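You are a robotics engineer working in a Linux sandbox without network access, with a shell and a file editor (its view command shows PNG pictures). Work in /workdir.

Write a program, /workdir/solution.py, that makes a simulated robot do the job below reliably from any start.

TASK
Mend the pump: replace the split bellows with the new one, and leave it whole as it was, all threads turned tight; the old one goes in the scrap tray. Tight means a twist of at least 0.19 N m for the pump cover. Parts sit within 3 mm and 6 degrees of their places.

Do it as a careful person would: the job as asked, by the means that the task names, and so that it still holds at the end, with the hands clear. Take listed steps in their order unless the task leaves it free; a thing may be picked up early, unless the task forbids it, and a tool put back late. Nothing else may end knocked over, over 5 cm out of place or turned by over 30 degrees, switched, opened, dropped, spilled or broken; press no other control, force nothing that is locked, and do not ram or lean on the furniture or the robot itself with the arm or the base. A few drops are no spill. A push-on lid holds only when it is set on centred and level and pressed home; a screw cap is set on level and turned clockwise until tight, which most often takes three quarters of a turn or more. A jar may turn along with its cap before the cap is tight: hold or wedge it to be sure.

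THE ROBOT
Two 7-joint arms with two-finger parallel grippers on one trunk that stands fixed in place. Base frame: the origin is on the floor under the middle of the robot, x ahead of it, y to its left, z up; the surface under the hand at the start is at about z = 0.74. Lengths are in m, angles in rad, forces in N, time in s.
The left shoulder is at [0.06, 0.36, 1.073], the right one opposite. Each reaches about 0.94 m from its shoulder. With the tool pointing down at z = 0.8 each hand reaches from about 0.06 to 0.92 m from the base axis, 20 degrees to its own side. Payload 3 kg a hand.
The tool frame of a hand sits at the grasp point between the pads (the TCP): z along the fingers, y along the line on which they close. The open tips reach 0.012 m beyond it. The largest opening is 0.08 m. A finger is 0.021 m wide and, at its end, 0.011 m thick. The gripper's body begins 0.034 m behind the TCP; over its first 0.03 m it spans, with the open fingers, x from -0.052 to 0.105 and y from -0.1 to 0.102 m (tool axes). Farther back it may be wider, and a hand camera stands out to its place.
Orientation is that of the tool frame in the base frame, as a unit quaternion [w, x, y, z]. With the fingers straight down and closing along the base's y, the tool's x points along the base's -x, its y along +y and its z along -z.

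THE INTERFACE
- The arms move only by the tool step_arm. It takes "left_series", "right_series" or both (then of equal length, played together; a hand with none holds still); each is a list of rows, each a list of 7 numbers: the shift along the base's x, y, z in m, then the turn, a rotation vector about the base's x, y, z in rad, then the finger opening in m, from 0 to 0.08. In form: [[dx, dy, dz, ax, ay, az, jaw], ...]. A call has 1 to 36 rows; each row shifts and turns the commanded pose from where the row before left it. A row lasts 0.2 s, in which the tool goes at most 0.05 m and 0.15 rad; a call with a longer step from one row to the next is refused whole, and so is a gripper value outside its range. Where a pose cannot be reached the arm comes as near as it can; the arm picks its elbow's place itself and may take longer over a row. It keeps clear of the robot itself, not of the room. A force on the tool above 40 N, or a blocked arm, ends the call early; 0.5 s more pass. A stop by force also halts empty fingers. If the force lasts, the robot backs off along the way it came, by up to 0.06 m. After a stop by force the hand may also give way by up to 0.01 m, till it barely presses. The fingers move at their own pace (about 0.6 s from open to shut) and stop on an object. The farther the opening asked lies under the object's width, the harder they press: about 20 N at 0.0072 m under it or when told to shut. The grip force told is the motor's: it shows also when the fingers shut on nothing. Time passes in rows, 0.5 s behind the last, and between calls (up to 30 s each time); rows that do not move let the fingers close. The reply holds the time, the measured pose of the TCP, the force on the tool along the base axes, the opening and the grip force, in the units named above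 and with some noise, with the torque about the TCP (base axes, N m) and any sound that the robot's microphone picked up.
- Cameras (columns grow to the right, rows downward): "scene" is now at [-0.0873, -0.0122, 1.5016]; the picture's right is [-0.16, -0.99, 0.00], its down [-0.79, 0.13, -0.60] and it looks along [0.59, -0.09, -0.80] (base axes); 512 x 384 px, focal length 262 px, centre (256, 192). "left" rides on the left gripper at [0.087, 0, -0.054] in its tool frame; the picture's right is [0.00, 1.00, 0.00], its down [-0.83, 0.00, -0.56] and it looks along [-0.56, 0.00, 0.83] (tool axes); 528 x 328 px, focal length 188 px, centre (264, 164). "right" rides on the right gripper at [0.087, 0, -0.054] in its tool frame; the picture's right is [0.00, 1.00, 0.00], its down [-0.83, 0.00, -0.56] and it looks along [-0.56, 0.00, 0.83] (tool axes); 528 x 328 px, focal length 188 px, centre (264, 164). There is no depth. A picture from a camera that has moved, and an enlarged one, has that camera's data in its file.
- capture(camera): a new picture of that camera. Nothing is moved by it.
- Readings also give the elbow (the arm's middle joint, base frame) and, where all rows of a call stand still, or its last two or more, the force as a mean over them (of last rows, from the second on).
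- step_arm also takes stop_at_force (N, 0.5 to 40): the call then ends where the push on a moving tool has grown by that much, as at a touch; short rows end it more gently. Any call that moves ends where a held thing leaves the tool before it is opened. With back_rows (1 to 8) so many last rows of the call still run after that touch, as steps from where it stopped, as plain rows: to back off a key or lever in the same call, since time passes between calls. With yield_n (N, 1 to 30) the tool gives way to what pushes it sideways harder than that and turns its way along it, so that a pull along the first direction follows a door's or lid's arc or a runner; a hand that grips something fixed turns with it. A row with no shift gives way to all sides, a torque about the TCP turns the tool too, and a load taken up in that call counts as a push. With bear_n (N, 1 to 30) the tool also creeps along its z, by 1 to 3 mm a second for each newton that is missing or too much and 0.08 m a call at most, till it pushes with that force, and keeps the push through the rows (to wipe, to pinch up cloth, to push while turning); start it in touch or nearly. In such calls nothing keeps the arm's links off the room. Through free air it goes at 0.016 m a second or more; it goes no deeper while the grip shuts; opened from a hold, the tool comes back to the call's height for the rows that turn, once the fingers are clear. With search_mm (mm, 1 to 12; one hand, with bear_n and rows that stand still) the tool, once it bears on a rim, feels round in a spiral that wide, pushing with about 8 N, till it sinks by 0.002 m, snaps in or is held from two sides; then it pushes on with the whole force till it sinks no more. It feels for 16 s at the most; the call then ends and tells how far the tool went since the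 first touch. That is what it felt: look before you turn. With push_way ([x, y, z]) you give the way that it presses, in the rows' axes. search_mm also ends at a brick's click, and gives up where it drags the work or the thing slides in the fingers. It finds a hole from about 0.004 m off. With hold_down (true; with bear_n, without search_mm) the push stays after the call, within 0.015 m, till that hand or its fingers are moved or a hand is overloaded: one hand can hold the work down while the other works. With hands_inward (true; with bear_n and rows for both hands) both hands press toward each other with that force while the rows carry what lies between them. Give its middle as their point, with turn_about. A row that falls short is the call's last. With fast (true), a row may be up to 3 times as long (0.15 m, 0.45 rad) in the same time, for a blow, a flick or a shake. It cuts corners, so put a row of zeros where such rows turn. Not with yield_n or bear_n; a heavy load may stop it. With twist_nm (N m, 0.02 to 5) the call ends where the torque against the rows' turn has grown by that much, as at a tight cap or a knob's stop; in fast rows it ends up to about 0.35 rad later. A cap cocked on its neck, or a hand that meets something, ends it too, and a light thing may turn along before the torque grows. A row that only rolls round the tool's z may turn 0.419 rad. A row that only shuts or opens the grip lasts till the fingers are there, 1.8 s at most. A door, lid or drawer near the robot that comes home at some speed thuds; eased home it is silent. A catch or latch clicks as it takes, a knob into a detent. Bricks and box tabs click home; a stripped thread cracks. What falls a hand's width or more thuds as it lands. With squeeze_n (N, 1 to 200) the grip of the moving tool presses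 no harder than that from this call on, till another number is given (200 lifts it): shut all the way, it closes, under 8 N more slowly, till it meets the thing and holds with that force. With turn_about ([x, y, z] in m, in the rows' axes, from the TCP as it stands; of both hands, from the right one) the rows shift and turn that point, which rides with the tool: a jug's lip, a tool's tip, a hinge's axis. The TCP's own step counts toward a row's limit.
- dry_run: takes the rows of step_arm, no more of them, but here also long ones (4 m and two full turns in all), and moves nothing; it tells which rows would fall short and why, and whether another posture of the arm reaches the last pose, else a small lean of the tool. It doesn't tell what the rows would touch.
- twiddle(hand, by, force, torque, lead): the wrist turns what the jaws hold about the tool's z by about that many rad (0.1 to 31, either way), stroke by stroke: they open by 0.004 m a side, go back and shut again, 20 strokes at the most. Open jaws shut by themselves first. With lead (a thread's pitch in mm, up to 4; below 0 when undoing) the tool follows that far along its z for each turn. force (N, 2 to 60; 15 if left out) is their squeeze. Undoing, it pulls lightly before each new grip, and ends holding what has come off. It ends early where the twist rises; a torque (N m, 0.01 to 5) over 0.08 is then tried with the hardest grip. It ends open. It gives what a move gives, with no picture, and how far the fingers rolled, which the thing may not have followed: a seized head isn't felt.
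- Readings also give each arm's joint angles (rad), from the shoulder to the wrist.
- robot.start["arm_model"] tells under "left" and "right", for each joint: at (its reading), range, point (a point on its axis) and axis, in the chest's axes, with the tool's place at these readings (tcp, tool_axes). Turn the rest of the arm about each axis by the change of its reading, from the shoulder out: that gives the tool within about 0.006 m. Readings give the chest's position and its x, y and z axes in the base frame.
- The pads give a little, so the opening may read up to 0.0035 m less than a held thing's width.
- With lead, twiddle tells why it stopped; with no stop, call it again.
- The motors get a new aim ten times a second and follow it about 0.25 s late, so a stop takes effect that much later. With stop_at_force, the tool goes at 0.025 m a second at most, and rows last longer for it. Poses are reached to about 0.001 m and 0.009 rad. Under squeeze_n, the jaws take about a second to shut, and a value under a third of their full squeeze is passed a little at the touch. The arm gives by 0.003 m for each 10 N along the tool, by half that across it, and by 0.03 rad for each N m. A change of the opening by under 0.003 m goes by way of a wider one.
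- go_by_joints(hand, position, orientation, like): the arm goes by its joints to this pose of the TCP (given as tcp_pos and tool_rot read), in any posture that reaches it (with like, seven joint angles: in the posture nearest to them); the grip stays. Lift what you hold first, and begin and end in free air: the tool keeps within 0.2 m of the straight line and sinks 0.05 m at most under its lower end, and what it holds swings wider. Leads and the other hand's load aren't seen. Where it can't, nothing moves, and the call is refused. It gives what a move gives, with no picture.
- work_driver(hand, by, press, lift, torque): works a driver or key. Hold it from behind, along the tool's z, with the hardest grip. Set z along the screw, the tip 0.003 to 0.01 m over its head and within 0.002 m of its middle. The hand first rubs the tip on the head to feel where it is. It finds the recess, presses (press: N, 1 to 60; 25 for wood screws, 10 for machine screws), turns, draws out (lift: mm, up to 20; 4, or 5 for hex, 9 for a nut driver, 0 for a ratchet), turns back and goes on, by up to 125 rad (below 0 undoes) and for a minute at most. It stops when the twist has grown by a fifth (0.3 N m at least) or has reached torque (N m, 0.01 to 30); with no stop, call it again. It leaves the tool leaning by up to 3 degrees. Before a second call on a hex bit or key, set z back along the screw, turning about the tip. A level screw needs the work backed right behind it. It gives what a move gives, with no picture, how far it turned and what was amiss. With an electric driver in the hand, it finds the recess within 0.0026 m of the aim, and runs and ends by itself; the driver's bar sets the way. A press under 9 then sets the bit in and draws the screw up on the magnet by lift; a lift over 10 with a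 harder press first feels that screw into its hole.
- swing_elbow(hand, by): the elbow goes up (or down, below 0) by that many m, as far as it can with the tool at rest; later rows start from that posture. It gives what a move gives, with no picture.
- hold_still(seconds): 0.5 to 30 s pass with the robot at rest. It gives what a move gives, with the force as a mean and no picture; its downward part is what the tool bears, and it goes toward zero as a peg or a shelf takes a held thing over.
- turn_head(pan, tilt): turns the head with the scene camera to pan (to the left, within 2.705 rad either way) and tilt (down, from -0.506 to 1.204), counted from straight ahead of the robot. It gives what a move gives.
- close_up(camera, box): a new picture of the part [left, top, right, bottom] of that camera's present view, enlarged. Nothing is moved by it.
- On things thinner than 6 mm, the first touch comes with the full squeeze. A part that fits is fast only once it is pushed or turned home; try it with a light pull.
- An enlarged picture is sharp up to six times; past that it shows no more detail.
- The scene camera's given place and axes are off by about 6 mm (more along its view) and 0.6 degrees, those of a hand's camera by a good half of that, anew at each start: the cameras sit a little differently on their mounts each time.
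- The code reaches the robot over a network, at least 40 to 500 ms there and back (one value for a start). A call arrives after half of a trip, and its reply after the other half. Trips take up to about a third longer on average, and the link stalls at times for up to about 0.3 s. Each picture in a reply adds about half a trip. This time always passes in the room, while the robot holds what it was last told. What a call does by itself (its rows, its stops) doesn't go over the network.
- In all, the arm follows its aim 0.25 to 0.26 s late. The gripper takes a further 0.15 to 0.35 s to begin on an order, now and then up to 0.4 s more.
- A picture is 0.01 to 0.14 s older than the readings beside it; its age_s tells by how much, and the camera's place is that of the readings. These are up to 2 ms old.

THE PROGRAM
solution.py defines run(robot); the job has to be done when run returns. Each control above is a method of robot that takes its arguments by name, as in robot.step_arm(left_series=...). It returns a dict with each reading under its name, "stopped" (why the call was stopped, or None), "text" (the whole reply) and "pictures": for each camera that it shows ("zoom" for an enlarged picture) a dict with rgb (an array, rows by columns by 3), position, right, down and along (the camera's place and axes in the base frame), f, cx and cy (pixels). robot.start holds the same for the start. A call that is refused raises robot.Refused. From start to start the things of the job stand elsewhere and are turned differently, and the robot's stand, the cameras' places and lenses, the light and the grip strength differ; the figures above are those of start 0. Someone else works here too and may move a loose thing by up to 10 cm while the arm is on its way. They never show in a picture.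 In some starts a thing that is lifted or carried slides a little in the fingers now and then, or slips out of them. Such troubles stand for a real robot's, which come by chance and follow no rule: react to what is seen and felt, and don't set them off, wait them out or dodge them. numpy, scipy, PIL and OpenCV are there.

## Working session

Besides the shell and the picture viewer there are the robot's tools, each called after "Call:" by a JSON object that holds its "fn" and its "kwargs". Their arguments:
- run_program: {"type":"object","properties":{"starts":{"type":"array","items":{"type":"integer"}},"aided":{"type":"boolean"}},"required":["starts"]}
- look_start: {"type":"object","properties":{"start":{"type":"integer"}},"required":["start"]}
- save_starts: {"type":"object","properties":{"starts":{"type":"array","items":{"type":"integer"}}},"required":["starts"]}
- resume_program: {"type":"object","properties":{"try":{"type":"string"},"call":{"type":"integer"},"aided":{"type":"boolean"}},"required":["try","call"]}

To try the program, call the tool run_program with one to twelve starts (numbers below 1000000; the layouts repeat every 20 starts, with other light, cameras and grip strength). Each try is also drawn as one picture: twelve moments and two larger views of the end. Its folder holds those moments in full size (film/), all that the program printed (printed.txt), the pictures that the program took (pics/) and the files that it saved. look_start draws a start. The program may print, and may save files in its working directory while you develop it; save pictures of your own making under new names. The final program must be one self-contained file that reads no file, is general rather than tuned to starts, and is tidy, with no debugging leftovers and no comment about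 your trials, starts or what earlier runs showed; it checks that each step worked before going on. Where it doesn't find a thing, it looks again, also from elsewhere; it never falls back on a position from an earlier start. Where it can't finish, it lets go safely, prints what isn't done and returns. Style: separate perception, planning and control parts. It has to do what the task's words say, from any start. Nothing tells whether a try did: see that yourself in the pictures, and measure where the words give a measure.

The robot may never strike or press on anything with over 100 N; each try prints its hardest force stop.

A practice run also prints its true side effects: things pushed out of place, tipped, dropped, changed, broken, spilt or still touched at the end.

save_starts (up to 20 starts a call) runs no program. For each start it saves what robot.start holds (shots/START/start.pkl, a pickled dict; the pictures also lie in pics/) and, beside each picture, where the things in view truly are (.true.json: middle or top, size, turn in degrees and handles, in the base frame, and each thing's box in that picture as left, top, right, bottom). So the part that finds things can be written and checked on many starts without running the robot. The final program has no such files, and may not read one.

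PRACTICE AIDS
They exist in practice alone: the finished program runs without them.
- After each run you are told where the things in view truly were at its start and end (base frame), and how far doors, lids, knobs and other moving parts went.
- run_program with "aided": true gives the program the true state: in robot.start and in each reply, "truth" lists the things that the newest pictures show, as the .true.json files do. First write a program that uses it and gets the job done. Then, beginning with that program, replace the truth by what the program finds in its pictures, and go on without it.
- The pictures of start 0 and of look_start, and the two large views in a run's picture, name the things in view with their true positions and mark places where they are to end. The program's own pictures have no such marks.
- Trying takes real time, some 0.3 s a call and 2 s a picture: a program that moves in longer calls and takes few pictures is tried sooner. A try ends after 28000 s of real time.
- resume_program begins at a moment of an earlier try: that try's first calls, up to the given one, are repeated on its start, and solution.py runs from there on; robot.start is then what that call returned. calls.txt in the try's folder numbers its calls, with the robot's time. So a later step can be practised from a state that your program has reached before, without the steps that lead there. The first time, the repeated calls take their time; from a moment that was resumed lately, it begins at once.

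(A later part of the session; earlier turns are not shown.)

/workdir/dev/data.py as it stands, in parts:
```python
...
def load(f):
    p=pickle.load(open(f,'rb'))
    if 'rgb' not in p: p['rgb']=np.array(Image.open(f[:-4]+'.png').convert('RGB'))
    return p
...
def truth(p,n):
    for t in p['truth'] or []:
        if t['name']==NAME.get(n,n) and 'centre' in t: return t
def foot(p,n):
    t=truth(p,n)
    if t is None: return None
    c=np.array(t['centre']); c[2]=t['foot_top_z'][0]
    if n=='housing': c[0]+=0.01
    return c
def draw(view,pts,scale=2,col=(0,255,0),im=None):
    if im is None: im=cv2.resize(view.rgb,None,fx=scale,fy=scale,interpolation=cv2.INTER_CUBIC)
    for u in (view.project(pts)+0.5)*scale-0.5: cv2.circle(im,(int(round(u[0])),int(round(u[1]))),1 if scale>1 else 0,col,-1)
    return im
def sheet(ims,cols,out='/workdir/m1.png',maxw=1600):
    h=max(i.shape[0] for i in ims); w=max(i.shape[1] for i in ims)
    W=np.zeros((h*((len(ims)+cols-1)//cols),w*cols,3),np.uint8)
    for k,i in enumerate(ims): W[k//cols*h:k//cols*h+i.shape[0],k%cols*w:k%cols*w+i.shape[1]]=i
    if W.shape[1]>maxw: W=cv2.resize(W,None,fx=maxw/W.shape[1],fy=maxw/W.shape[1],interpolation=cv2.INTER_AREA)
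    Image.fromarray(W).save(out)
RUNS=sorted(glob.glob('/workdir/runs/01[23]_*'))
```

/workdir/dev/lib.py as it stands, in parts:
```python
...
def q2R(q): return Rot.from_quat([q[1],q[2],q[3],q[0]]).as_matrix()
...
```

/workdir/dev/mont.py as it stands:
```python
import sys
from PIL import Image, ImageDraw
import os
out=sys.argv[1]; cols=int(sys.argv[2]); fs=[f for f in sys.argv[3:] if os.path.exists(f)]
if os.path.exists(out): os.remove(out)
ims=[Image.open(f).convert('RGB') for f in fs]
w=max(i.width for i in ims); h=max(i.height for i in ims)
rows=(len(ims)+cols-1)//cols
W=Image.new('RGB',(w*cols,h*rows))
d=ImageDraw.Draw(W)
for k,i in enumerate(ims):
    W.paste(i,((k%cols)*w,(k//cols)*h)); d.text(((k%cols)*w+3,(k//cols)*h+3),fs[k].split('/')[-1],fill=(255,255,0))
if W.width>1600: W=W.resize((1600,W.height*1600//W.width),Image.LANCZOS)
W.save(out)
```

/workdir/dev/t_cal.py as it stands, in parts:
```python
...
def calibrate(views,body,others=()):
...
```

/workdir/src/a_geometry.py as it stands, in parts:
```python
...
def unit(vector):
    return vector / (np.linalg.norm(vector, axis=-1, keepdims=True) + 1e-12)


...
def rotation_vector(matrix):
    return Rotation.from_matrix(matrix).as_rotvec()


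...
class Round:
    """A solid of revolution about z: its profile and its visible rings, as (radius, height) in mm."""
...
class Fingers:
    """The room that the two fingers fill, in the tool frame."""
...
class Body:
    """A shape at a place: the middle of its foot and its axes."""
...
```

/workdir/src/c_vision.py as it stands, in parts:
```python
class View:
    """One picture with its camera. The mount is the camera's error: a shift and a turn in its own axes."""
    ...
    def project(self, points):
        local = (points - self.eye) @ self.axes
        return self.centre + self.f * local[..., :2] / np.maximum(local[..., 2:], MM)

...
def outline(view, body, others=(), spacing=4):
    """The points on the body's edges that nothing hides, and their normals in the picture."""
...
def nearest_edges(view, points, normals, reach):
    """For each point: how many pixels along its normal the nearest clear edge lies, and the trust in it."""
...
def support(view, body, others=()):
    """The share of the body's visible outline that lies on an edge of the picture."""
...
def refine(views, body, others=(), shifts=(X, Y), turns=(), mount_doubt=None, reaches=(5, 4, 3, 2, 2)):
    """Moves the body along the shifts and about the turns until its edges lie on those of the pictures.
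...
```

```bash
cd /workdir/dev; cat > t1.py <<'EOF'
from data import *; from E import *
from lib import q2R
np.set_printoptions(suppress=True,linewidth=200)
for r in [RUNS[6],RUNS[4],RUNS[9],RUNS[2]]:
    fs=[f for f in sorted(glob.glob(r+'/*.pkl')) if 'survey' not in f and 'left' not in f and 'new' not in f]
    ps=[pickle.load(open(f,'rb')) for f in fs]
    print(r, ps[0]['position'],ps[0]['right'],ps[0]['along'])
    A=[];B=[]
    for f,p in list(zip(fs,ps))[::1]:
        R=q2R(p['state']['right_tool_rot']); t=np.array(p['state']['right_tcp_pos'])
        C=Rotation.from_matrix(np.column_stack([p['right'],p['down'],p['along']])).as_matrix()
        if not A: C0=R.T@C
        A.append(np.r_[(p['position']-t-R@[0.087,0,-0.054])*1000,rotation_vector(C@C0.T@R.T)*1000,(p['position']-t-C@C0.T@[0.087,0,-0.054])*1000,t])
    A=np.array(A); print(np.round(A[:7],2)); print(np.round(A[7::6],2)); print('mean',np.round(A[7:].mean(0),2),'std',np.round(A[7:].std(0),2))
EOF
python3 t1.py
```

```text
/workdir/runs/013_start3 [ 0.5456 -0.0689  1.0162] [-0.0002  1.      0.0011] [ 0.5648  0.001  -0.8253]
[[ 0.9   0.3   0.2   0.    0.    0.    0.9   0.3   0.2   0.63 -0.07  0.96]
 [ 0.9   0.3   0.3   0.24 -0.14 -0.03  0.91  0.31  0.31  0.63 -0.07  0.96]
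 [ 1.08  0.51  0.14  0.49  1.08 -0.04  0.98  0.55  0.08  0.7  -0.07  0.89]
 [ 0.89  0.57  0.23  1.13 -1.56 -1.59  0.98  0.5   0.36  0.63 -0.07  0.89]
 [ 0.58  0.45  0.15 -0.73 -3.21 -3.64  1.07  0.39  0.11  0.63 -0.07  0.89]
 [ 0.48  0.8   0.61  2.47 -6.57  0.67  0.83  0.88  0.08  0.63 -0.07  0.89]
 [ 1.21  0.4   0.17  0.67  0.42  0.06  1.18  0.44  0.14  0.63 -0.07  0.89]]
[[ 1.8   0.9   0.5   0.57 -1.47 -0.02  1.88  0.93  0.63  0.63 -0.07  0.87]
 [ 1.31  0.6   0.17  0.69  0.5  -0.28  1.28  0.62  0.13  0.73 -0.27  0.82]
 [ 0.98  0.79  0.45 -0.44 -1.11 -0.62  1.04  0.71  0.55  0.63 -0.07  0.85]
 [ 1.3   0.35  0.3   0.11 -0.53 -0.74  1.33  0.29  0.35  0.56 -0.38  0.82]
 [ 1.11  0.35  0.95  0.09  0.2  -0.53  1.1   0.31  0.93  0.56  0.21  0.85]
 [ 1.31  0.45  0.35 -0.2   1.28  0.59  1.25  0.49  0.24  0.63 -0.07  0.86]
 [ 1.21  0.32  0.07 -0.06  0.72 -0.66  1.17  0.26  0.01  0.56 -0.27  0.82]
 [ 0.91  0.81  0.47  2.37 -0.22 -1.39  0.92  0.82  0.49  0.63 -0.07  0.86]
 [ 1.12  0.63  0.55 -0.14  1.06 -0.33  1.06  0.59  0.46  0.63 -0.07  0.89]]
mean [ 1.05  0.53  0.37  0.37 -0.31 -0.36  1.07  0.52  0.38  0.63 -0.16  0.86] std [0.29 0.3  0.32 1.5  1.14 0.86 0.27 0.39 0.33 0.05 0.16 0.02]
/workdir/runs/013_start15 [ 0.5428 -0.2184  1.0139] [-0.0003  1.     -0.0004] [ 0.5611 -0.0003 -0.8277]
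[[ 0.5   1.    0.6   0.    0.    0.    0.5   1.    0.6   0.63 -0.22  0.96]
 [ 0.4   1.    0.6   0.15 -0.08 -0.1   0.4   1.    0.61  0.63 -0.22  0.96]
 [ 0.29  0.9  -0.05  1.31 -1.44  0.32  0.42  1.04  0.02  0.71 -0.22  0.89]
 [ 1.02  1.13  0.75 -0.05  2.92  1.14  0.86  1.23  0.49  0.63 -0.22  0.89]
 [ 0.04  1.27  0.44  1.29  1.29 -3.64  0.29  1.32  0.54  0.63 -0.22  0.89]
 [-0.22  0.8   0.63 -0.76  3.3  -3.67 -0.36  1.07  0.9   0.63 -0.22  0.89]
 [ 0.89  0.99  0.53  1.07 -0.92  0.56  0.94  1.1   0.61  0.63 -0.22  0.89]]
[[ 0.78  0.99  0.85  0.96 -2.92  0.42  0.94  1.08  1.11  0.63 -0.22  0.87]
 [ 0.9   0.2   0.7   0.03 -0.    0.89  0.9   0.28  0.7   0.73 -0.42  0.82]
 [ 0.59  1.07  0.33  0.61  0.08  0.74  0.59  1.17  0.32  0.63 -0.22  0.85]
 [ 0.39  0.97  0.43  0.5   0.08  0.92  0.39  1.08  0.42  0.56 -0.53  0.82]
 [ 0.59  1.12  0.63  0.78 -0.73 -0.26  0.63  1.14  0.69  0.56 -0.02  0.85]
 [ 0.49  0.62  0.33  1.1  -1.    0.12  0.55  0.69  0.41  0.63 -0.22  0.86]
 [ 0.6   0.84  0.8  -0.02 -0.22  0.94  0.61  0.92  0.82  0.56 -0.42  0.82]
 [ 0.71  1.44  0.58  2.24  0.39  0.68  0.69  1.62  0.54  0.63 -0.22  0.86]
 [ 0.8   0.74  0.3   0.63  0.77  0.07  0.76  0.78  0.23  0.63 -0.22  0.89]]
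mean [ 0.65  0.74  0.52  0.61 -0.27  0.35  0.66  0.8   0.55  0.63 -0.31  0.85] std [0.29 0.37 0.41 1.15 0.95 1.03 0.3  0.42 0.43 0.05 0.15 0.02]
/workdir/runs/013_start8 [ 0.3936 -0.1198  1.0155] [-0.0009  1.      0.0003] [ 0.5623  0.0008 -0.827 ]
[[ 0.8   0.5   0.5   0.    0.    0.    0.8   0.5   0.5   0.48 -0.12  0.96]
 [ 0.8   0.5   0.5   0.42 -0.14 -0.3   0.81  0.5   0.51  0.48 -0.12  0.96]
 [ 0.66  0.52  0.04 -1.85  0.87  1.51  0.58  0.43  0.    0.56 -0.12  0.89]
 [ 0.31  0.23  0.57 -0.97  1.58  1.51  0.22  0.31  0.44  0.48 -0.12  0.89]
 [ 0.27  0.68  0.41  1.43 -1.82  0.1   0.36  0.76  0.55  0.48 -0.12  0.89]
 [ 0.57  0.12 -0.01 -0.15  0.26 -2.05  0.58  0.29  0.01  0.48 -0.12  0.89]
 [ 1.    0.44  0.6   0.3  -0.14 -1.83  1.01  0.3   0.61  0.48 -0.12  0.89]]
[[ 0.8   0.34 -0.1  -0.6   0.98 -0.14  0.75  0.3  -0.18  0.48 -0.12  0.87]
 [ 0.8   0.11  0.1  -0.4  -0.18  0.1   0.81  0.1   0.12  0.58 -0.32  0.82]
 [ 1.11  0.36  0.45 -1.41  0.84  0.72  1.07  0.35  0.38  0.48 -0.12  0.85]
 [ 0.6   0.29  0.6  -0.11  0.53  0.77  0.57  0.35  0.55  0.42 -0.43  0.82]
 [ 0.79  0.17  0.43 -0.05 -0.11  1.09  0.8   0.26  0.44  0.44  0.11  0.85]
 [ 0.91  0.42  0.47  0.42 -0.08  0.64  0.91  0.5   0.48  0.48 -0.12  0.86]
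 [ 1.38  0.23  0.25 -0.54 -0.75 -0.12  1.42  0.19  0.32  0.41 -0.32  0.82]
 [ 0.98  0.43  0.15  1.2  -0.89  0.35  1.03  0.53  0.23  0.48 -0.12  0.86]
 [ 0.8   0.16  0.1  -0.03  0.22  0.98  0.79  0.24  0.08  0.48 -0.12  0.89]]
mean [ 1.    0.28  0.22 -0.32  0.25  0.78  0.98  0.33  0.2   0.48 -0.21  0.86] std [0.22 0.19 0.23 1.11 0.82 0.84 0.22 0.19 0.24 0.05 0.15 0.02]
/workdir/runs/013_start0 [ 0.3931 -0.2209  1.012 ] [-0.0012  1.     -0.0022] [ 0.5626 -0.0012 -0.8267]
[[ 1.59  0.28 -0.17  0.   -0.   -0.    1.59  0.28 -0.17  0.48 -0.22  0.96]
 [ 1.09  0.68 -0.17 -1.04  0.36  0.57  1.07  0.68 -0.2   0.48 -0.22  0.96]
 [ 0.59  0.59 -0.45 -4.63  0.93 -0.43  0.51  0.15 -0.5   0.55 -0.22  0.89]
 [ 1.01  0.93  0.77 -4.84  3.28  0.54  0.83  0.71  0.49  0.48 -0.22  0.89]
 [ 0.04  1.41  0.66 -4.55 -2.37 -1.98  0.34  1.15  0.29  0.48 -0.22  0.89]
 [ 0.22  0.55  0.3   0.01 -1.13 -2.51  0.31  0.77  0.21  0.48 -0.22  0.89]
 [ 0.8   0.94  0.2  -4.06  2.37 -0.3   0.67  0.7  -0.    0.48 -0.22  0.89]]
[[ 0.59  0.44  0.93 -4.04  1.23 -0.38  0.52  0.19  0.82  0.48 -0.22  0.87]
 [ 0.7   0.84  0.7  -3.49  2.29 -1.08  0.57  0.56  0.5   0.58 -0.42  0.82]
 [ 1.01  0.85  0.37 -4.83  2.85 -0.57  0.85  0.54  0.13  0.48 -0.22  0.85]
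 [ 0.81  0.48  0.67 -4.59  3.38  0.83  0.62  0.3   0.38  0.42 -0.53  0.82]
 [ 1.01  0.63  0.47 -4.07  3.88 -1.01  0.8   0.33  0.14  0.41 -0.03  0.85]
 [ 0.81  1.04  0.27 -6.46  3.07 -0.36  0.64  0.66  0.01  0.48 -0.22  0.86]
 [ 1.    0.63  0.3  -4.07  2.37 -0.96  0.87  0.33  0.09  0.41 -0.42  0.82]
 [ 0.8   0.93  0.3  -4.19  2.95 -0.8   0.64  0.64  0.04  0.48 -0.22  0.86]
 [ 0.4   0.36  1.   -4.42  1.65  0.56  0.31  0.17  0.86  0.48 -0.22  0.89]]
mean [ 0.73  0.75  0.43 -4.45  2.48 -0.57  0.59  0.46  0.21  0.48 -0.31  0.86] std [0.27 0.32 0.32 1.3  1.04 0.9  0.26 0.26 0.35 0.05 0.15 0.02]
```

```bash
cd /workdir; R=runs/013_start4; python3 dev/mont.py m1.png 3 $R/*_parked_button.png $R/012_held_button.png $R/*_parked_valve.png $R/020_held_valve.png $R/023_find_plate.png $R/024_held_plate.png $R/*_in_new.png $R/039_held_new.png $R/032_empty.png $R/*parked_spring.png $R/016_held_spring.png $R/010_parked_cover.png
```

```text
(no output)
```

View /workdir/m1.png

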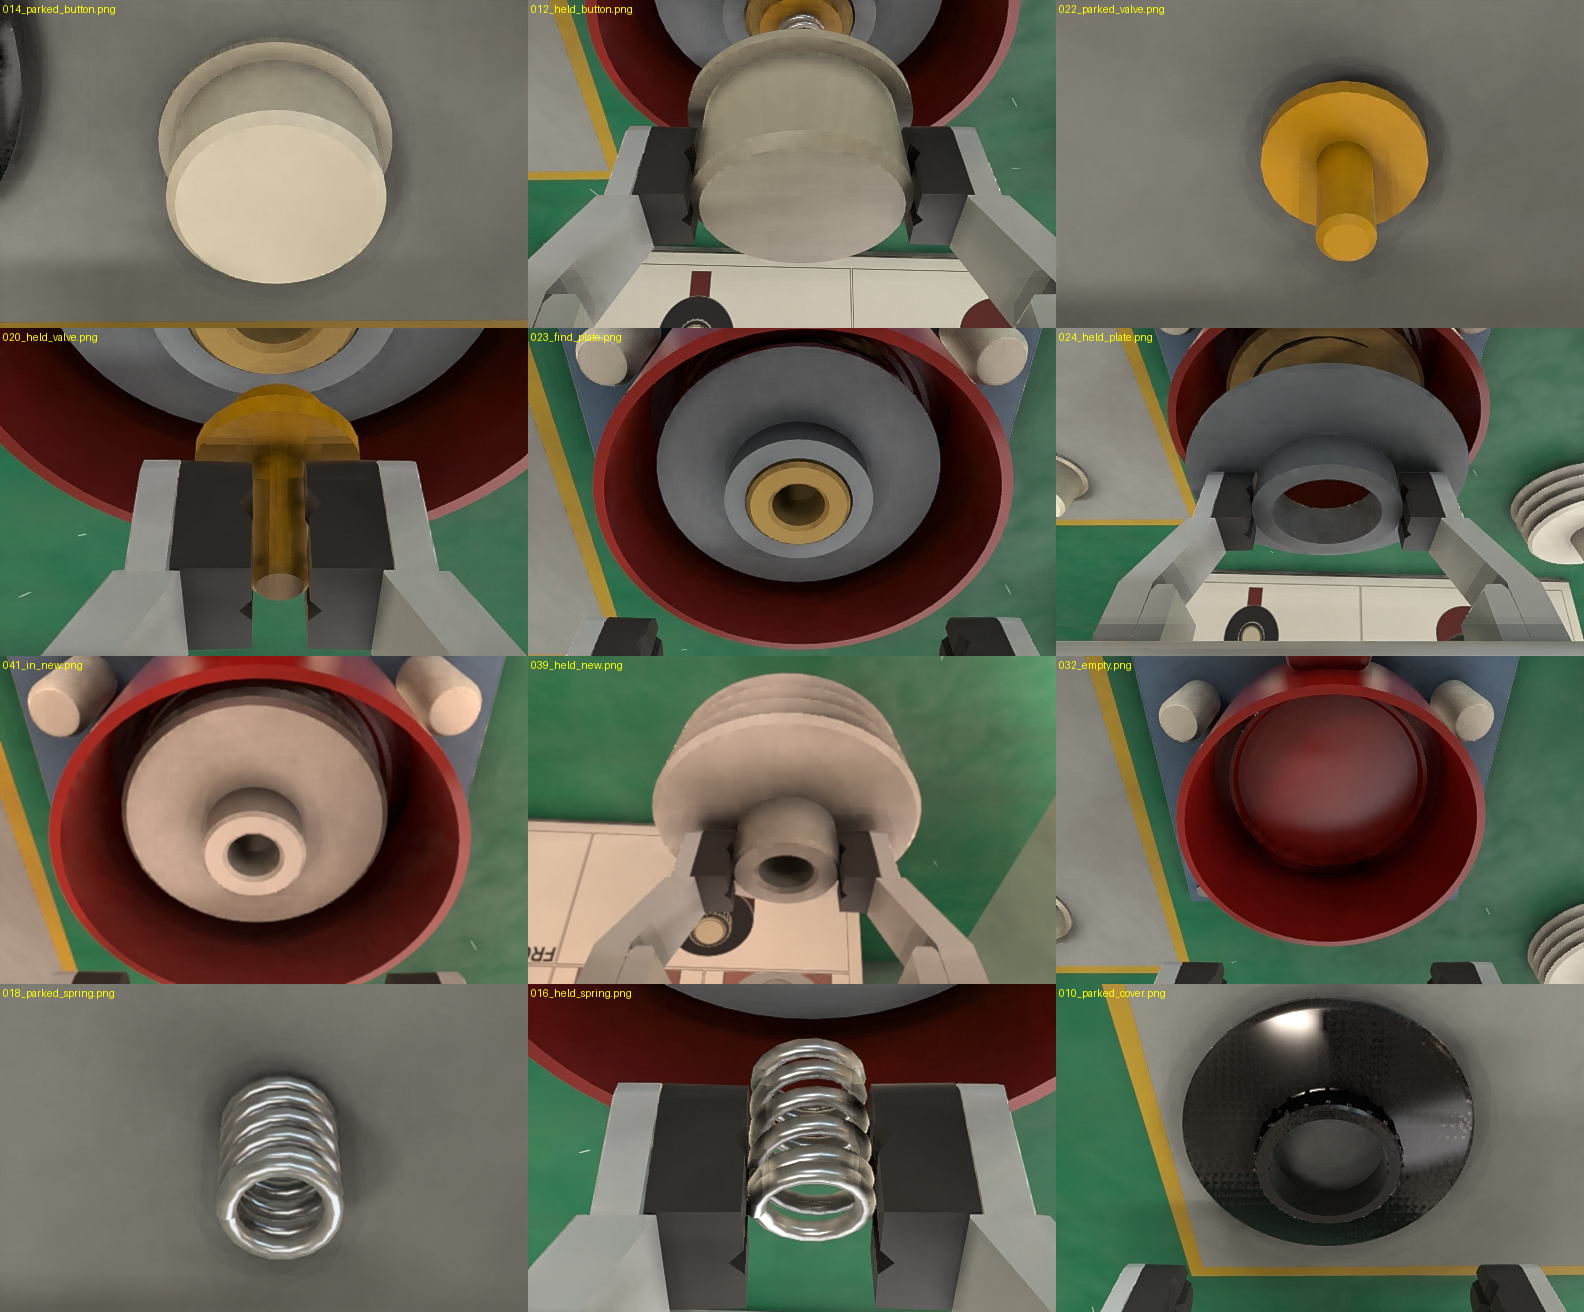

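```bash
cd /workdir/dev; cat > common.py <<'EOF'
from data import *; from E import *
from lib import q2R
np.set_printoptions(suppress=True,linewidth=200)
M=pickle.load(open('/workdir/dev/mounts.pkl','rb'))
A0=np.array([0.087,0,-0.054])
OFF={}
def offset(r,h):
    if (r,h) not in OFF:
        A=[];B=[]
        for f in sorted(glob.glob(r+'/*_cal%s?.pkl'%h)):
            p=pickle.load(open(f,'rb')); R=q2R(p['state'][h+'_tool_rot']); t=np.array(p['state'][h+'_tcp_pos'])
            A.append(np.hstack([np.eye(3),R])); B.append(p['position']-t-R@A0)
        OFF[r,h]=np.linalg.lstsq(np.vstack(A+[0.3*np.eye(6)[3:]]),np.concatenate(B+[np.zeros(3)]),rcond=None)[0][:3]
    return OFF[r,h]
def hand_of(p):
    return min(('left','right'),key=lambda h:np.linalg.norm(p['position']-p['state'][h+'_tcp_pos']))
def getview(f):
    p=load(f); r=os.path.dirname(f); h=hand_of(p)
    if (r,h) not in M: return None
    p['position']=p['position']-offset(r,h)
    v=View(p,M[r,h]); v.p=p; v.h=h; v.name=f
    v.fingers=Body(Fingers(p['state'][h+'_opening']),p['state'][h+'_tcp_pos'],q2R(p['state'][h+'_tool_rot']))
    return v
SH={'cover':'COVER','button':'BUTTON','valve':'VALVE','spring':'SPRING','plate':'PLATE','split':'BELLOWS','new':'BELLOWS','housing':'HOUSING'}
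def tbody(p,n,shapes=None):
    t=truth(p,n)
    if t is None: return None
    s=(shapes or globals())[SH[n]]
    c=np.array(t['centre']); 
    if n=='housing': c[0]+=0.01
    z=np.mean([c[2]-s.height/2,t['foot_top_z'][0],t['foot_top_z'][1]-s.height])
    if abs(z-0.74)<0.0007: z=0.74
    return Body(s,[c[0],c[1],z])
def others(v,n,shapes=None):
    return [b for b in [tbody(v.p,m,shapes) for m in SH if m!=n] if b is not None]+[v.fingers]
EOF
cat > /workdir/src/b_parts.py <<'EOF'
PUMP = Round([(0, 0), (60, 0), (60, 61.6), (28.5, 63.5), (28.5, 77.5), (22.1, 77.5), (22.1, 79), (21, 80), (0, 80)],
             [(59.8, 59.4), (59.9, 61.6), (22.1, 79)])
HOUSING = Round([(0, 0), (60, 0), (60, 58), (57, 58), (57, 5), (0, 5)], [(60, 58), (57, 58)])
COVER = Round([(23.5, 9), (53, 8), (53, 0), (55.5, 0), (55.5, 8), (60, 8), (60, 10.5), (28.5, 13), (28.5, 26.5), (23.5, 26.5)],
              [(59.7, 8.4), (59.9, 10.6), (23.5, 26.5), (28, 26.5)])
BUTTON = Round([(0, 18), (8, 18), (8, 0), (25.5, 0), (25.5, 2), (22, 2), (22, 22.5), (20.5, 24), (0, 24)],
               [(25.5, 0), (25.5, 2), (22, 2), (22, 22.5), (20.5, 24)])
SPRING = Round([(4.9, 0), (6.75, 0), (6.75, 20), (4.9, 20)], [(6.6, 0.5), (6.75, 19.3), (4.9, 19.5)])
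VALVE = Round([(0, 0), (6, 0), (7.5, 1.5), (7.5, 8), (12, 8), (12, 11), (3.5, 11), (3.5, 28), (2.7, 29), (0, 29)],
              [(12, 8), (12, 11), (3.5, 28), (2.7, 29), (3.5, 11)])
PLATE = Round([(17, 0), (45, 0), (45, 3), (23, 3), (23, 14), (17, 14)], [(45, 0), (45, 3), (23, 3), (23, 14), (17, 14)])
BELLOWS = Round([(0, 0), (42, 0), (44, 2), (36, 6.5), (44, 11), (36, 15.5), (44, 20), (36, 24.5), (44, 29), (42, 30), (16, 30), (16, 45), (15, 46), (10, 46), (8.5, 44.5), (8.5, 34), (0, 34)],
                [(44, 28), (42, 30), (16, 30), (16, 45), (10, 46), (8.5, 44)])
EOF
cat > t_ring.py <<'EOF'
from common import *
import sys
n=sys.argv[1]
tags={'housing':['*_empty','*_find_split','*_find_plate','*_in_plate','*_calleft?'],'new':['*_new','*_split']}.get(n,['*_'+n])
S=globals()[SH[n]]
items=[]
for r in RUNS[1:]:
    for tag in tags:
        for f in sorted(glob.glob(r+'/'+tag+'.pkl')):
            v=getview(f)
            if v is None: continue
            m='split' if 'split' in f and n=='new' else n
            b=tbody(v.p,m)
            if b is None or truth(v.p,m)['tilt']>0 or np.linalg.norm(b.foot-v.eye)>0.25: continue
            if n=='cover' and b.foot[2]>0.79 and b.foot[2]<0.81: continue
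            items.append([v,b,others(v,m),b.foot.copy()])
items=items[::int(sys.argv[2]) if len(sys.argv)>2 else 1]
print(len(items))
def ring_points(v,b,oth,k):
    import copy
    s=copy.copy(b.shape); s.rings=s.rings[k:k+1]; s.profile=s.profile[:1]
    return outline(v,Body(s,b.foot,b.frame),oth)
for it,reach in enumerate([8,6,5,4,3,3,2,2]):
    for i in items: 
        if it: i[1]=refine([i[0]],i[1],i[2],reaches=(reach,reach))
    # keep the mean at the truth
    for k in range(len(S.rings)):
        J=[];O=[];W=[]
        for v,b,oth,_ in items:
            pts,nr=ring_points(v,b,oth,k)
            if len(pts)<3: continue
            o,w=nearest_edges(v,pts,nr,reach); d=unit((pts-b.foot)*[1,1,0]); base=v.project(pts)
            J.append(np.column_stack([((v.project(pts+1e-5*e)-base)*nr).sum(1)*100 for e in (d,UP)])); O.append(o); W.append(w)
        J=np.vstack(J);O=np.concatenate(O);W=np.concatenate(W); x=np.zeros(2)
        for _ in range(8):
            w=W/(1+((O-J@x)/(0.3*reach))**2); x=np.linalg.solve((J.T*w)@J+np.eye(2)*300,(J.T*w)@O)
        S.rings[k]+=x*MM
        if it==7: print('ring',np.round(S.rings[k]*1000,2),'pts',len(O),'trust',round(W.mean(),2),'spread',round(np.median(np.abs(O[W>0.5])),2))
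for kind in ('held','hover'):
    d=np.array([(i[1].foot-i[3])*1000 for i in items if ('held' in i[0].name)==(kind=='held')])
    if len(d): print(kind,'mean',np.round(d.mean(0),2),'std',np.round(d.std(0),2),'max',np.round(np.abs(d).max(0),2))
ims=[draw(v,outline(v,b,oth,7)[0]) for v,b,oth,_ in items[::max(1,len(items)//4)+1][:4]]
sheet(ims,2,'/workdir/r_%s.png'%n)
EOF
for n in button valve; do (python3 t_ring.py $n > /tmp/$n.txt 2>&1 &) ; done; sleep 45; cat /tmp/button.txt /tmp/valve.txt
```

```text
(no output)
```

```bash
sleep 30; cat /tmp/button.txt /tmp/valve.txt; ps aux | grep t_ring | head; env | grep -i -E "omp|blas"
```

```text
65
ring [26.13  0.14] pts 7105 trust 0.83 spread 0.43
ring [26.08  2.54] pts 6873 trust 0.9 spread 0.31
ring [22.05  2.46] pts 5054 trust 0.77 spread 0.26
ring [22.07 22.48] pts 8994 trust 0.85 spread 0.36
ring [20.05 24.48] pts 10010 trust 0.76 spread 0.5
held mean [0.02 0.15 0.  ] std [0.74 0.3  0.  ] max [1.38 0.64 0.  ]
hover mean [0.13 0.01 0.  ] std [0.53 0.34 0.  ] max [1.15 0.58 0.  ]
70
ring [11.92  8.05] pts 4286 trust 0.85 spread 0.31
ring [11.97 11.08] pts 5721 trust 0.88 spread 0.27
ring [ 3.98 28.1 ] pts 2699 trust 0.66 spread 0.38
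ring [ 3.02 29.14] pts 2337 trust 0.75 spread 0.65
ring [ 3.98 11.08] pts 1766 trust 0.66 spread 0.26
held mean [0.04 0.11 0.  ] std [0.7  0.33 0.  ] max [1.27 0.99 0.  ]
hover mean [0.19 0.14 0.  ] std [0.57 0.28 0.  ] max [1.19 0.66 0.  ]
agent     2363  0.0  0.0   4320  2640 ?        S    08:14   0:00 grep t_ring
```

```bash
cd /workdir/dev; export OMP_NUM_THREADS=1 OPENBLAS_NUM_THREADS=1; (python3 t_ring.py plate; python3 t_ring.py cover; python3 t_ring.py spring) > /tmp/a.txt 2>&1 &
cd /workdir/dev; (OMP_NUM_THREADS=1 python3 t_ring.py new;OMP_NUM_THREADS=1 python3 t_ring.py housing) > /tmp/b.txt 2>&1; wait; cat /tmp/a.txt /tmp/b.txt; cd ..; python3 dev/mont.py m1.png 2 r_plate.png r_cover.png r_spring.png r_new.png
```

```text
73
ring [46.07  3.32] pts 14905 trust 0.89 spread 0.49
ring [46.07  3.32] pts 14905 trust 0.89 spread 0.49
ring [23.02  3.3 ] pts 3776 trust 0.81 spread 0.24
ring [23.05 14.25] pts 8059 trust 0.84 spread 0.37
ring [16.72 14.29] pts 5979 trust 0.92 spread 0.44
held mean [0.05 0.06 0.  ] std [0.64 0.32 0.  ] max [1.59 0.78 0.  ]
hover mean [0.01 0.14 0.  ] std [0.52 0.33 0.  ] max [0.99 0.72 0.  ]
55
ring [59.62  6.66] pts 2110 trust 0.87 spread 0.43
ring [59.92 10.19] pts 10645 trust 0.87 spread 0.4
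ring [23.15 26.7 ] pts 5231 trust 0.82 spread 0.44
ring [28.53 25.69] pts 3104 trust 0.64 spread 0.43
held mean [-0.01 -0.04  0.  ] std [0.45 0.35 0.  ] max [0.96 0.72 0.  ]
hover mean [0.04 0.04 0.  ] std [0.57 0.31 0.  ] max [1.04 0.87 0.  ]
73
ring [6.71 1.23] pts 3006 trust 0.67 spread 0.61
ring [ 6.5  19.22] pts 2082 trust 0.68 spread 0.78
ring [ 5.07 19.44] pts 2399 trust 0.71 spread 0.97
held mean [0.22 0.03 0.  ] std [0.65 0.27 0.  ] max [1.63 0.6  0.  ]
hover mean [0.24 0.03 0.  ] std [0.39 0.35 0.  ] max [1.25 0.57 0.  ]
55
ring [44.02 28.26] pts 6267 trust 0.91 spread 0.32
ring [42.08 30.49] pts 9109 trust 0.83 spread 0.42
ring [16.01 30.33] pts 1952 trust 0.74 spread 0.3
ring [15.98 44.98] pts 3417 trust 0.74 spread 0.37
ring [ 9.38 46.36] pts 2372 trust 0.84 spread 0.52
ring [ 8.08 44.99] pts 2044 trust 0.9 spread 0.41
held mean [-0.06  0.19  0.  ] std [0.63 0.34 0.  ] max [1.17 0.86 0.  ]
hover mean [0.18 0.09 0.  ] std [0.46 0.32 0.  ] max [0.92 0.75 0.  ]
36
ring [59.92 58.46] pts 7655 trust 0.91 spread 0.43
ring [56.87 58.34] pts 7927 trust 0.93 spread 0.35
hover mean [0.06 0.03 0.  ] std [0.49 0.26 0.  ] max [1.02 0.48 0.  ]
```

View /workdir/m1.png

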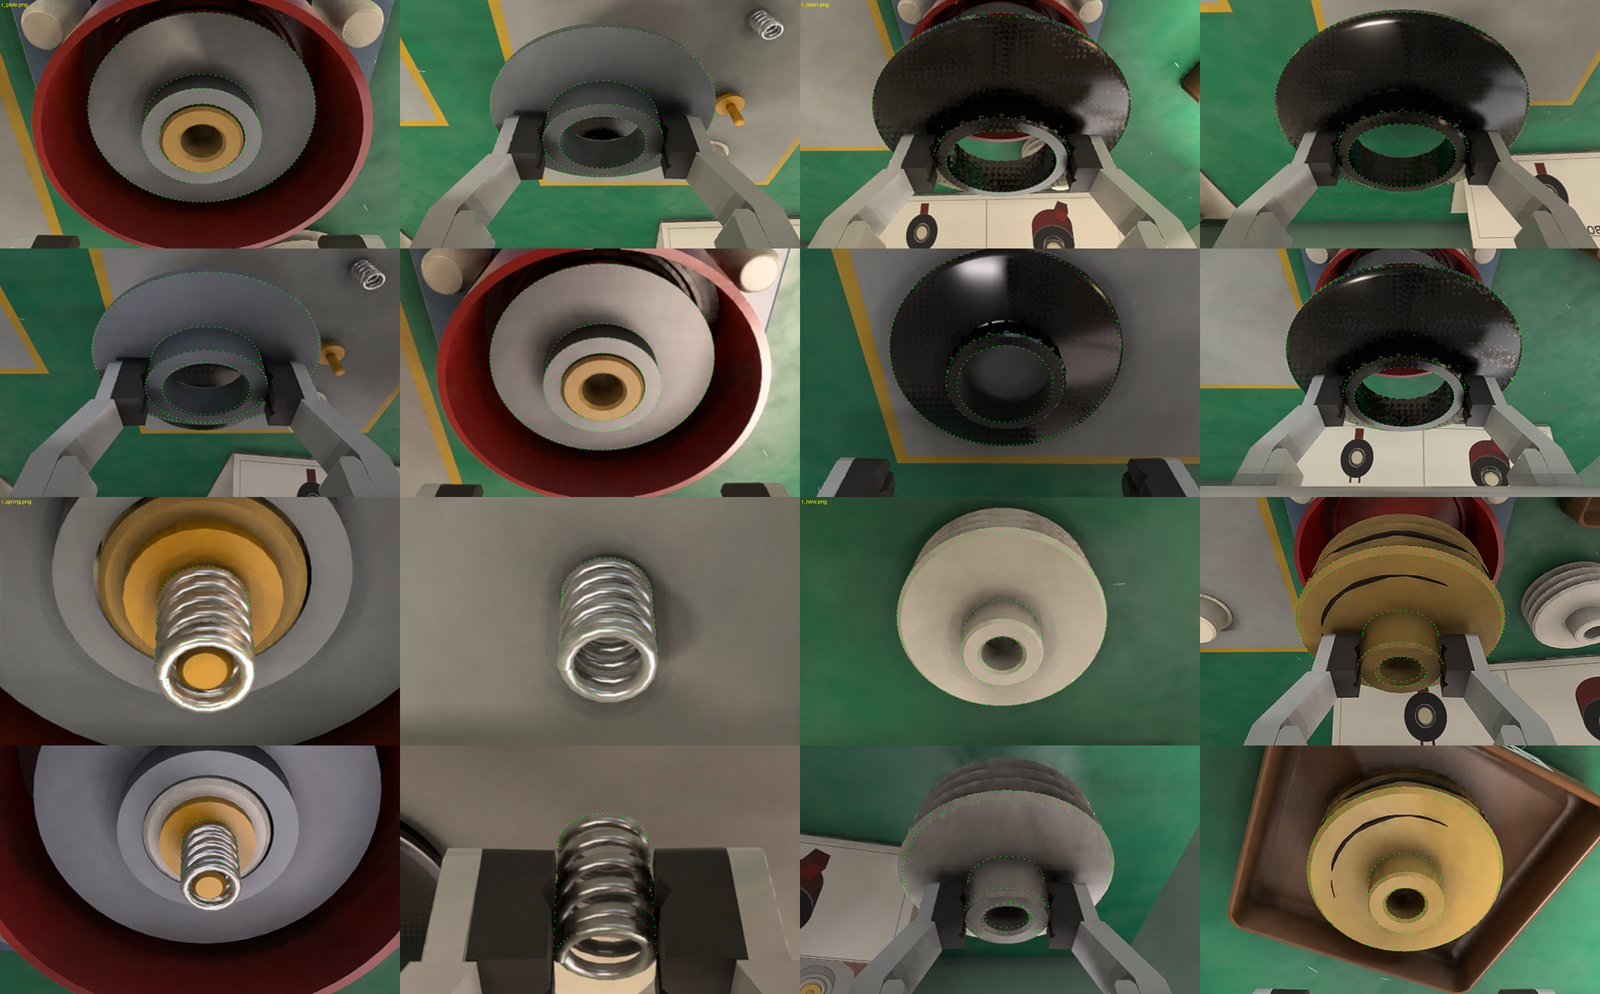

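```bash
cd /workdir/dev; export OMP_NUM_THREADS=1 OPENBLAS_NUM_THREADS=1; cat > /workdir/src/b_parts.py <<'EOF'
PUMP = Round([(0, 0), (60, 0), (60, 61), (28.5, 63.5), (28.5, 77.5), (22, 77.5), (22, 78.3), (20, 80.3), (0, 80.3)],
             [(59.7, 57.5), (59.9, 61), (22, 78.3), (20, 80.3)])
HOUSING = Round([(0, 0), (60, 0), (60, 58), (57, 58), (57, 5), (0, 5)], [(60, 58), (56.9, 58)])
COVER = Round([(23, 9), (53, 8), (53, 0), (55.5, 0), (55.5, 7), (60, 7), (60, 10), (28.5, 13), (28.5, 25.5),
               (27.5, 26.5), (23, 26.5)], [(59.7, 6.5), (59.9, 10), (23.1, 26.5), (28.5, 25.5)])
BUTTON = Round([(0, 18), (8, 18), (8, 0), (26, 0), (26, 2.3), (22, 2.3), (22, 22.3), (20, 24.3), (0, 24.3)],
               [(26, 0), (26, 2.3), (22, 2.3), (22, 22.3), (20, 24.3)])
SPRING = Round([(5, 0), (6.7, 0), (6.7, 20), (5, 20)], [(6.7, 1), (6.6, 19), (5, 19.2)])
VALVE = Round([(0, 0), (6, 0), (7.5, 1.5), (7.5, 8), (12, 8), (12, 11), (4, 11), (4, 28), (3, 29), (0, 29)],
              [(12, 8), (12, 11), (4, 28), (3, 29), (4, 11)])
PLATE = Round([(16.7, 0), (44, 0), (46, 3), (23, 3), (23, 14), (16.7, 14)], [(46, 3), (23, 3), (23, 14), (16.7, 14)])
BELLOWS = Round([(0, 0), (42, 0), (44, 2), (36, 6.3), (44, 10.7), (36, 15), (44, 19.3), (36, 23.7), (44, 28), (42, 30),
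                 (16, 30), (16, 44.7), (14.7, 46), (9.3, 46), (8, 44.7), (8, 34), (0, 34)],
                [(44, 2), (44, 10.7), (44, 19.3), (44, 28), (42, 30), (16, 30), (16, 44.7), (9.3, 46), (8, 44.7)])
EOF
cat > t_cal2.py <<'EOF'
from common import *; from t_cal import calibrate
import time
Z={}
for r in RUNS:
  for h in ('right','left'):
    fs=sorted(glob.glob(r+'/*_cal%s?.pkl'%h))
    if not fs: continue
    ps=[load(f) for f in fs]
    for p in ps: p['position']=p['position']-offset(r,h)
    if h=='right': P=foot(ps[0],'cover'); P[2]=0.75; S=PUMP
    else: P=foot(ps[0],'housing'); S=HOUSING
    views=[View(p,np.zeros(6)) for p in ps]
    b=calibrate(views,Body(S,P+[0.002,-0.002,0]))
    M[r,h]=views[0].mount; M[r,h,'z']=b.foot[2]-0.75
    print(r[-8:],h,np.round((b.foot-P)*1000,2),np.round(offset(r,h)*1000,2),np.round(views[0].mount*1000,1),[round(support(v,b),2) for v in views])
pickle.dump(M,open('/workdir/dev/mounts.pkl','wb'))
EOF
python3 t_cal2.py; sed -i 's/items.append(\[v,b,others(v,m),b.foot.copy()\])/b=b.moved(UP*M[r,v.h,"z"]); items.append([v,b,others(v,m),b.foot.copy()])/' t_ring.py;  python3 t_ring.py new > /tmp/a.txt & python3 t_ring.py button; wait; cat /tmp/a.txt
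```

```text
2_start1 right [ 0.35 -0.35  0.47] [-1.18  0.34  0.38] [-4.3  2.8  6.8 -1.5  3.  -4.5] [0.84, 0.88, 0.83, 0.78, 0.76]
_start16 right [-0.09  0.32 -0.14] [0.63 0.04 0.88] [-0.3 -1.2  4.7 -0.1 -2.2 -0.5] [0.83, 0.85, 0.81, 0.76, 0.73]
3_start0 right [-0.05  0.04  0.11] [0.52 0.54 0.87] [ 0.6  0.  -0.8 -0.7  1.6  9.1] [0.84, 0.81, 0.83, 0.77, 0.79]
_start13 right [0.17 0.51 0.55] [ 0.02 -1.04  0.3 ] [-2.1  0.2  2.2  3.7  3.  -1. ] [0.82, 0.87, 0.83, 0.76, 0.78]
_start13 left [0.34 0.03 0.19] [-0.06  1.02 -0.72] [-2.5 -0.2 -1.9 -2.2  2.5  5.2] [0.93, 0.92, 0.92, 0.91, 0.9]
_start15 right [-0.18  0.07 -0.33] [0.21 0.85 0.88] [ 0.2 -0.5  4.8  2.9  3.4 -2. ] [0.86, 0.87, 0.86, 0.76, 0.71]
_start17 right [0.25 0.39 1.56] [ 0.57 -0.7  -0.47] [-2.4  1.2  3.3 -3.7 -2.3 -0.3] [0.85, 0.8, 0.83, 0.75, 0.73]
3_start3 right [0.48 0.45 0.41] [ 0.66  0.52 -0.12] [ 0.  -0.9 -0.   4.7  4.9 -2.8] [0.81, 0.9, 0.82, 0.73, 0.75]
3_start3 left [ 0.27  0.54 -0.48] [-0.86 -0.23 -0.1 ] [-0.  -1.7 -0.6  0.9 -0.3 -3. ] [0.87, 0.89, 0.87, 0.85, 0.84]
3_start4 right [-0.04  0.1   0.24] [-0.65 -0.51  0.47] [-2.8 -1.4 -4.2 -4.9  1.5  0. ] [0.82, 0.85, 0.83, 0.71, 0.76]
3_start4 left [0.1  0.39 0.08] [ 0.68  0.14 -1.05] [ 1.9  0.7 -1.5  4.  -2.5 -2.3] [0.91, 0.92, 0.89, 0.8, 0.85]
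3_start6 right [0.21 0.53 0.24] [-0.66 -0.41  0.47] [-0.9 -1.4  3.   2.2  1.4  7.2] [0.84, 0.9, 0.83, 0.72, 0.75]
3_start6 left [0.49 0.02 0.16] [ 0.68  0.02 -0.08] [ 0.9 -0.7  1.6  6.7  0.9 -1.5] [0.85, 0.9, 0.9, 0.87, 0.85]
3_start8 right [-0.06  0.13 -0.1 ] [0.49 0.33 0.13] [1.8 1.  0.4 4.  2.  1.5] [0.82, 0.89, 0.69, 0.76, 0.78]
65
ring [26.01 -0.03] pts 5721 trust 0.85 spread 0.26
ring [26.03  2.53] pts 6862 trust 0.91 spread 0.22
ring [22.03  2.49] pts 5038 trust 0.77 spread 0.22
ring [22.04 22.52] pts 9180 trust 0.86 spread 0.24
ring [20.04 24.53] pts 10024 trust 0.81 spread 0.33
held mean [0.02 0.13 0.  ] std [0.54 0.31 0.  ] max [1.2  0.64 0.  ]
hover mean [ 0.   -0.01  0.  ] std [0.41 0.33 0.  ] max [0.96 0.59 0.  ]
71
ring [44.05  2.38] pts 5623 trust 0.8 spread 0.29
ring [44.12 11.23] pts 5800 trust 0.62 spread 0.36
ring [44.09 19.59] pts 5803 trust 0.72 spread 0.56
ring [44.02 28.21] pts 11815 trust 0.93 spread 0.27
ring [42.07 30.38] pts 11766 trust 0.84 spread 0.34
ring [16.01 30.18] pts 2510 trust 0.75 spread 0.2
ring [15.99 44.88] pts 4315 trust 0.75 spread 0.28
ring [ 9.38 46.23] pts 3061 trust 0.87 spread 0.35
ring [ 8.08 44.88] pts 2637 trust 0.93 spread 0.25
held mean [-0.09  0.12  0.  ] std [0.46 0.32 0.  ] max [0.95 0.74 0.  ]
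hover mean [0.19 0.11 0.  ] std [0.34 0.33 0.  ] max [0.88 0.76 0.  ]
```

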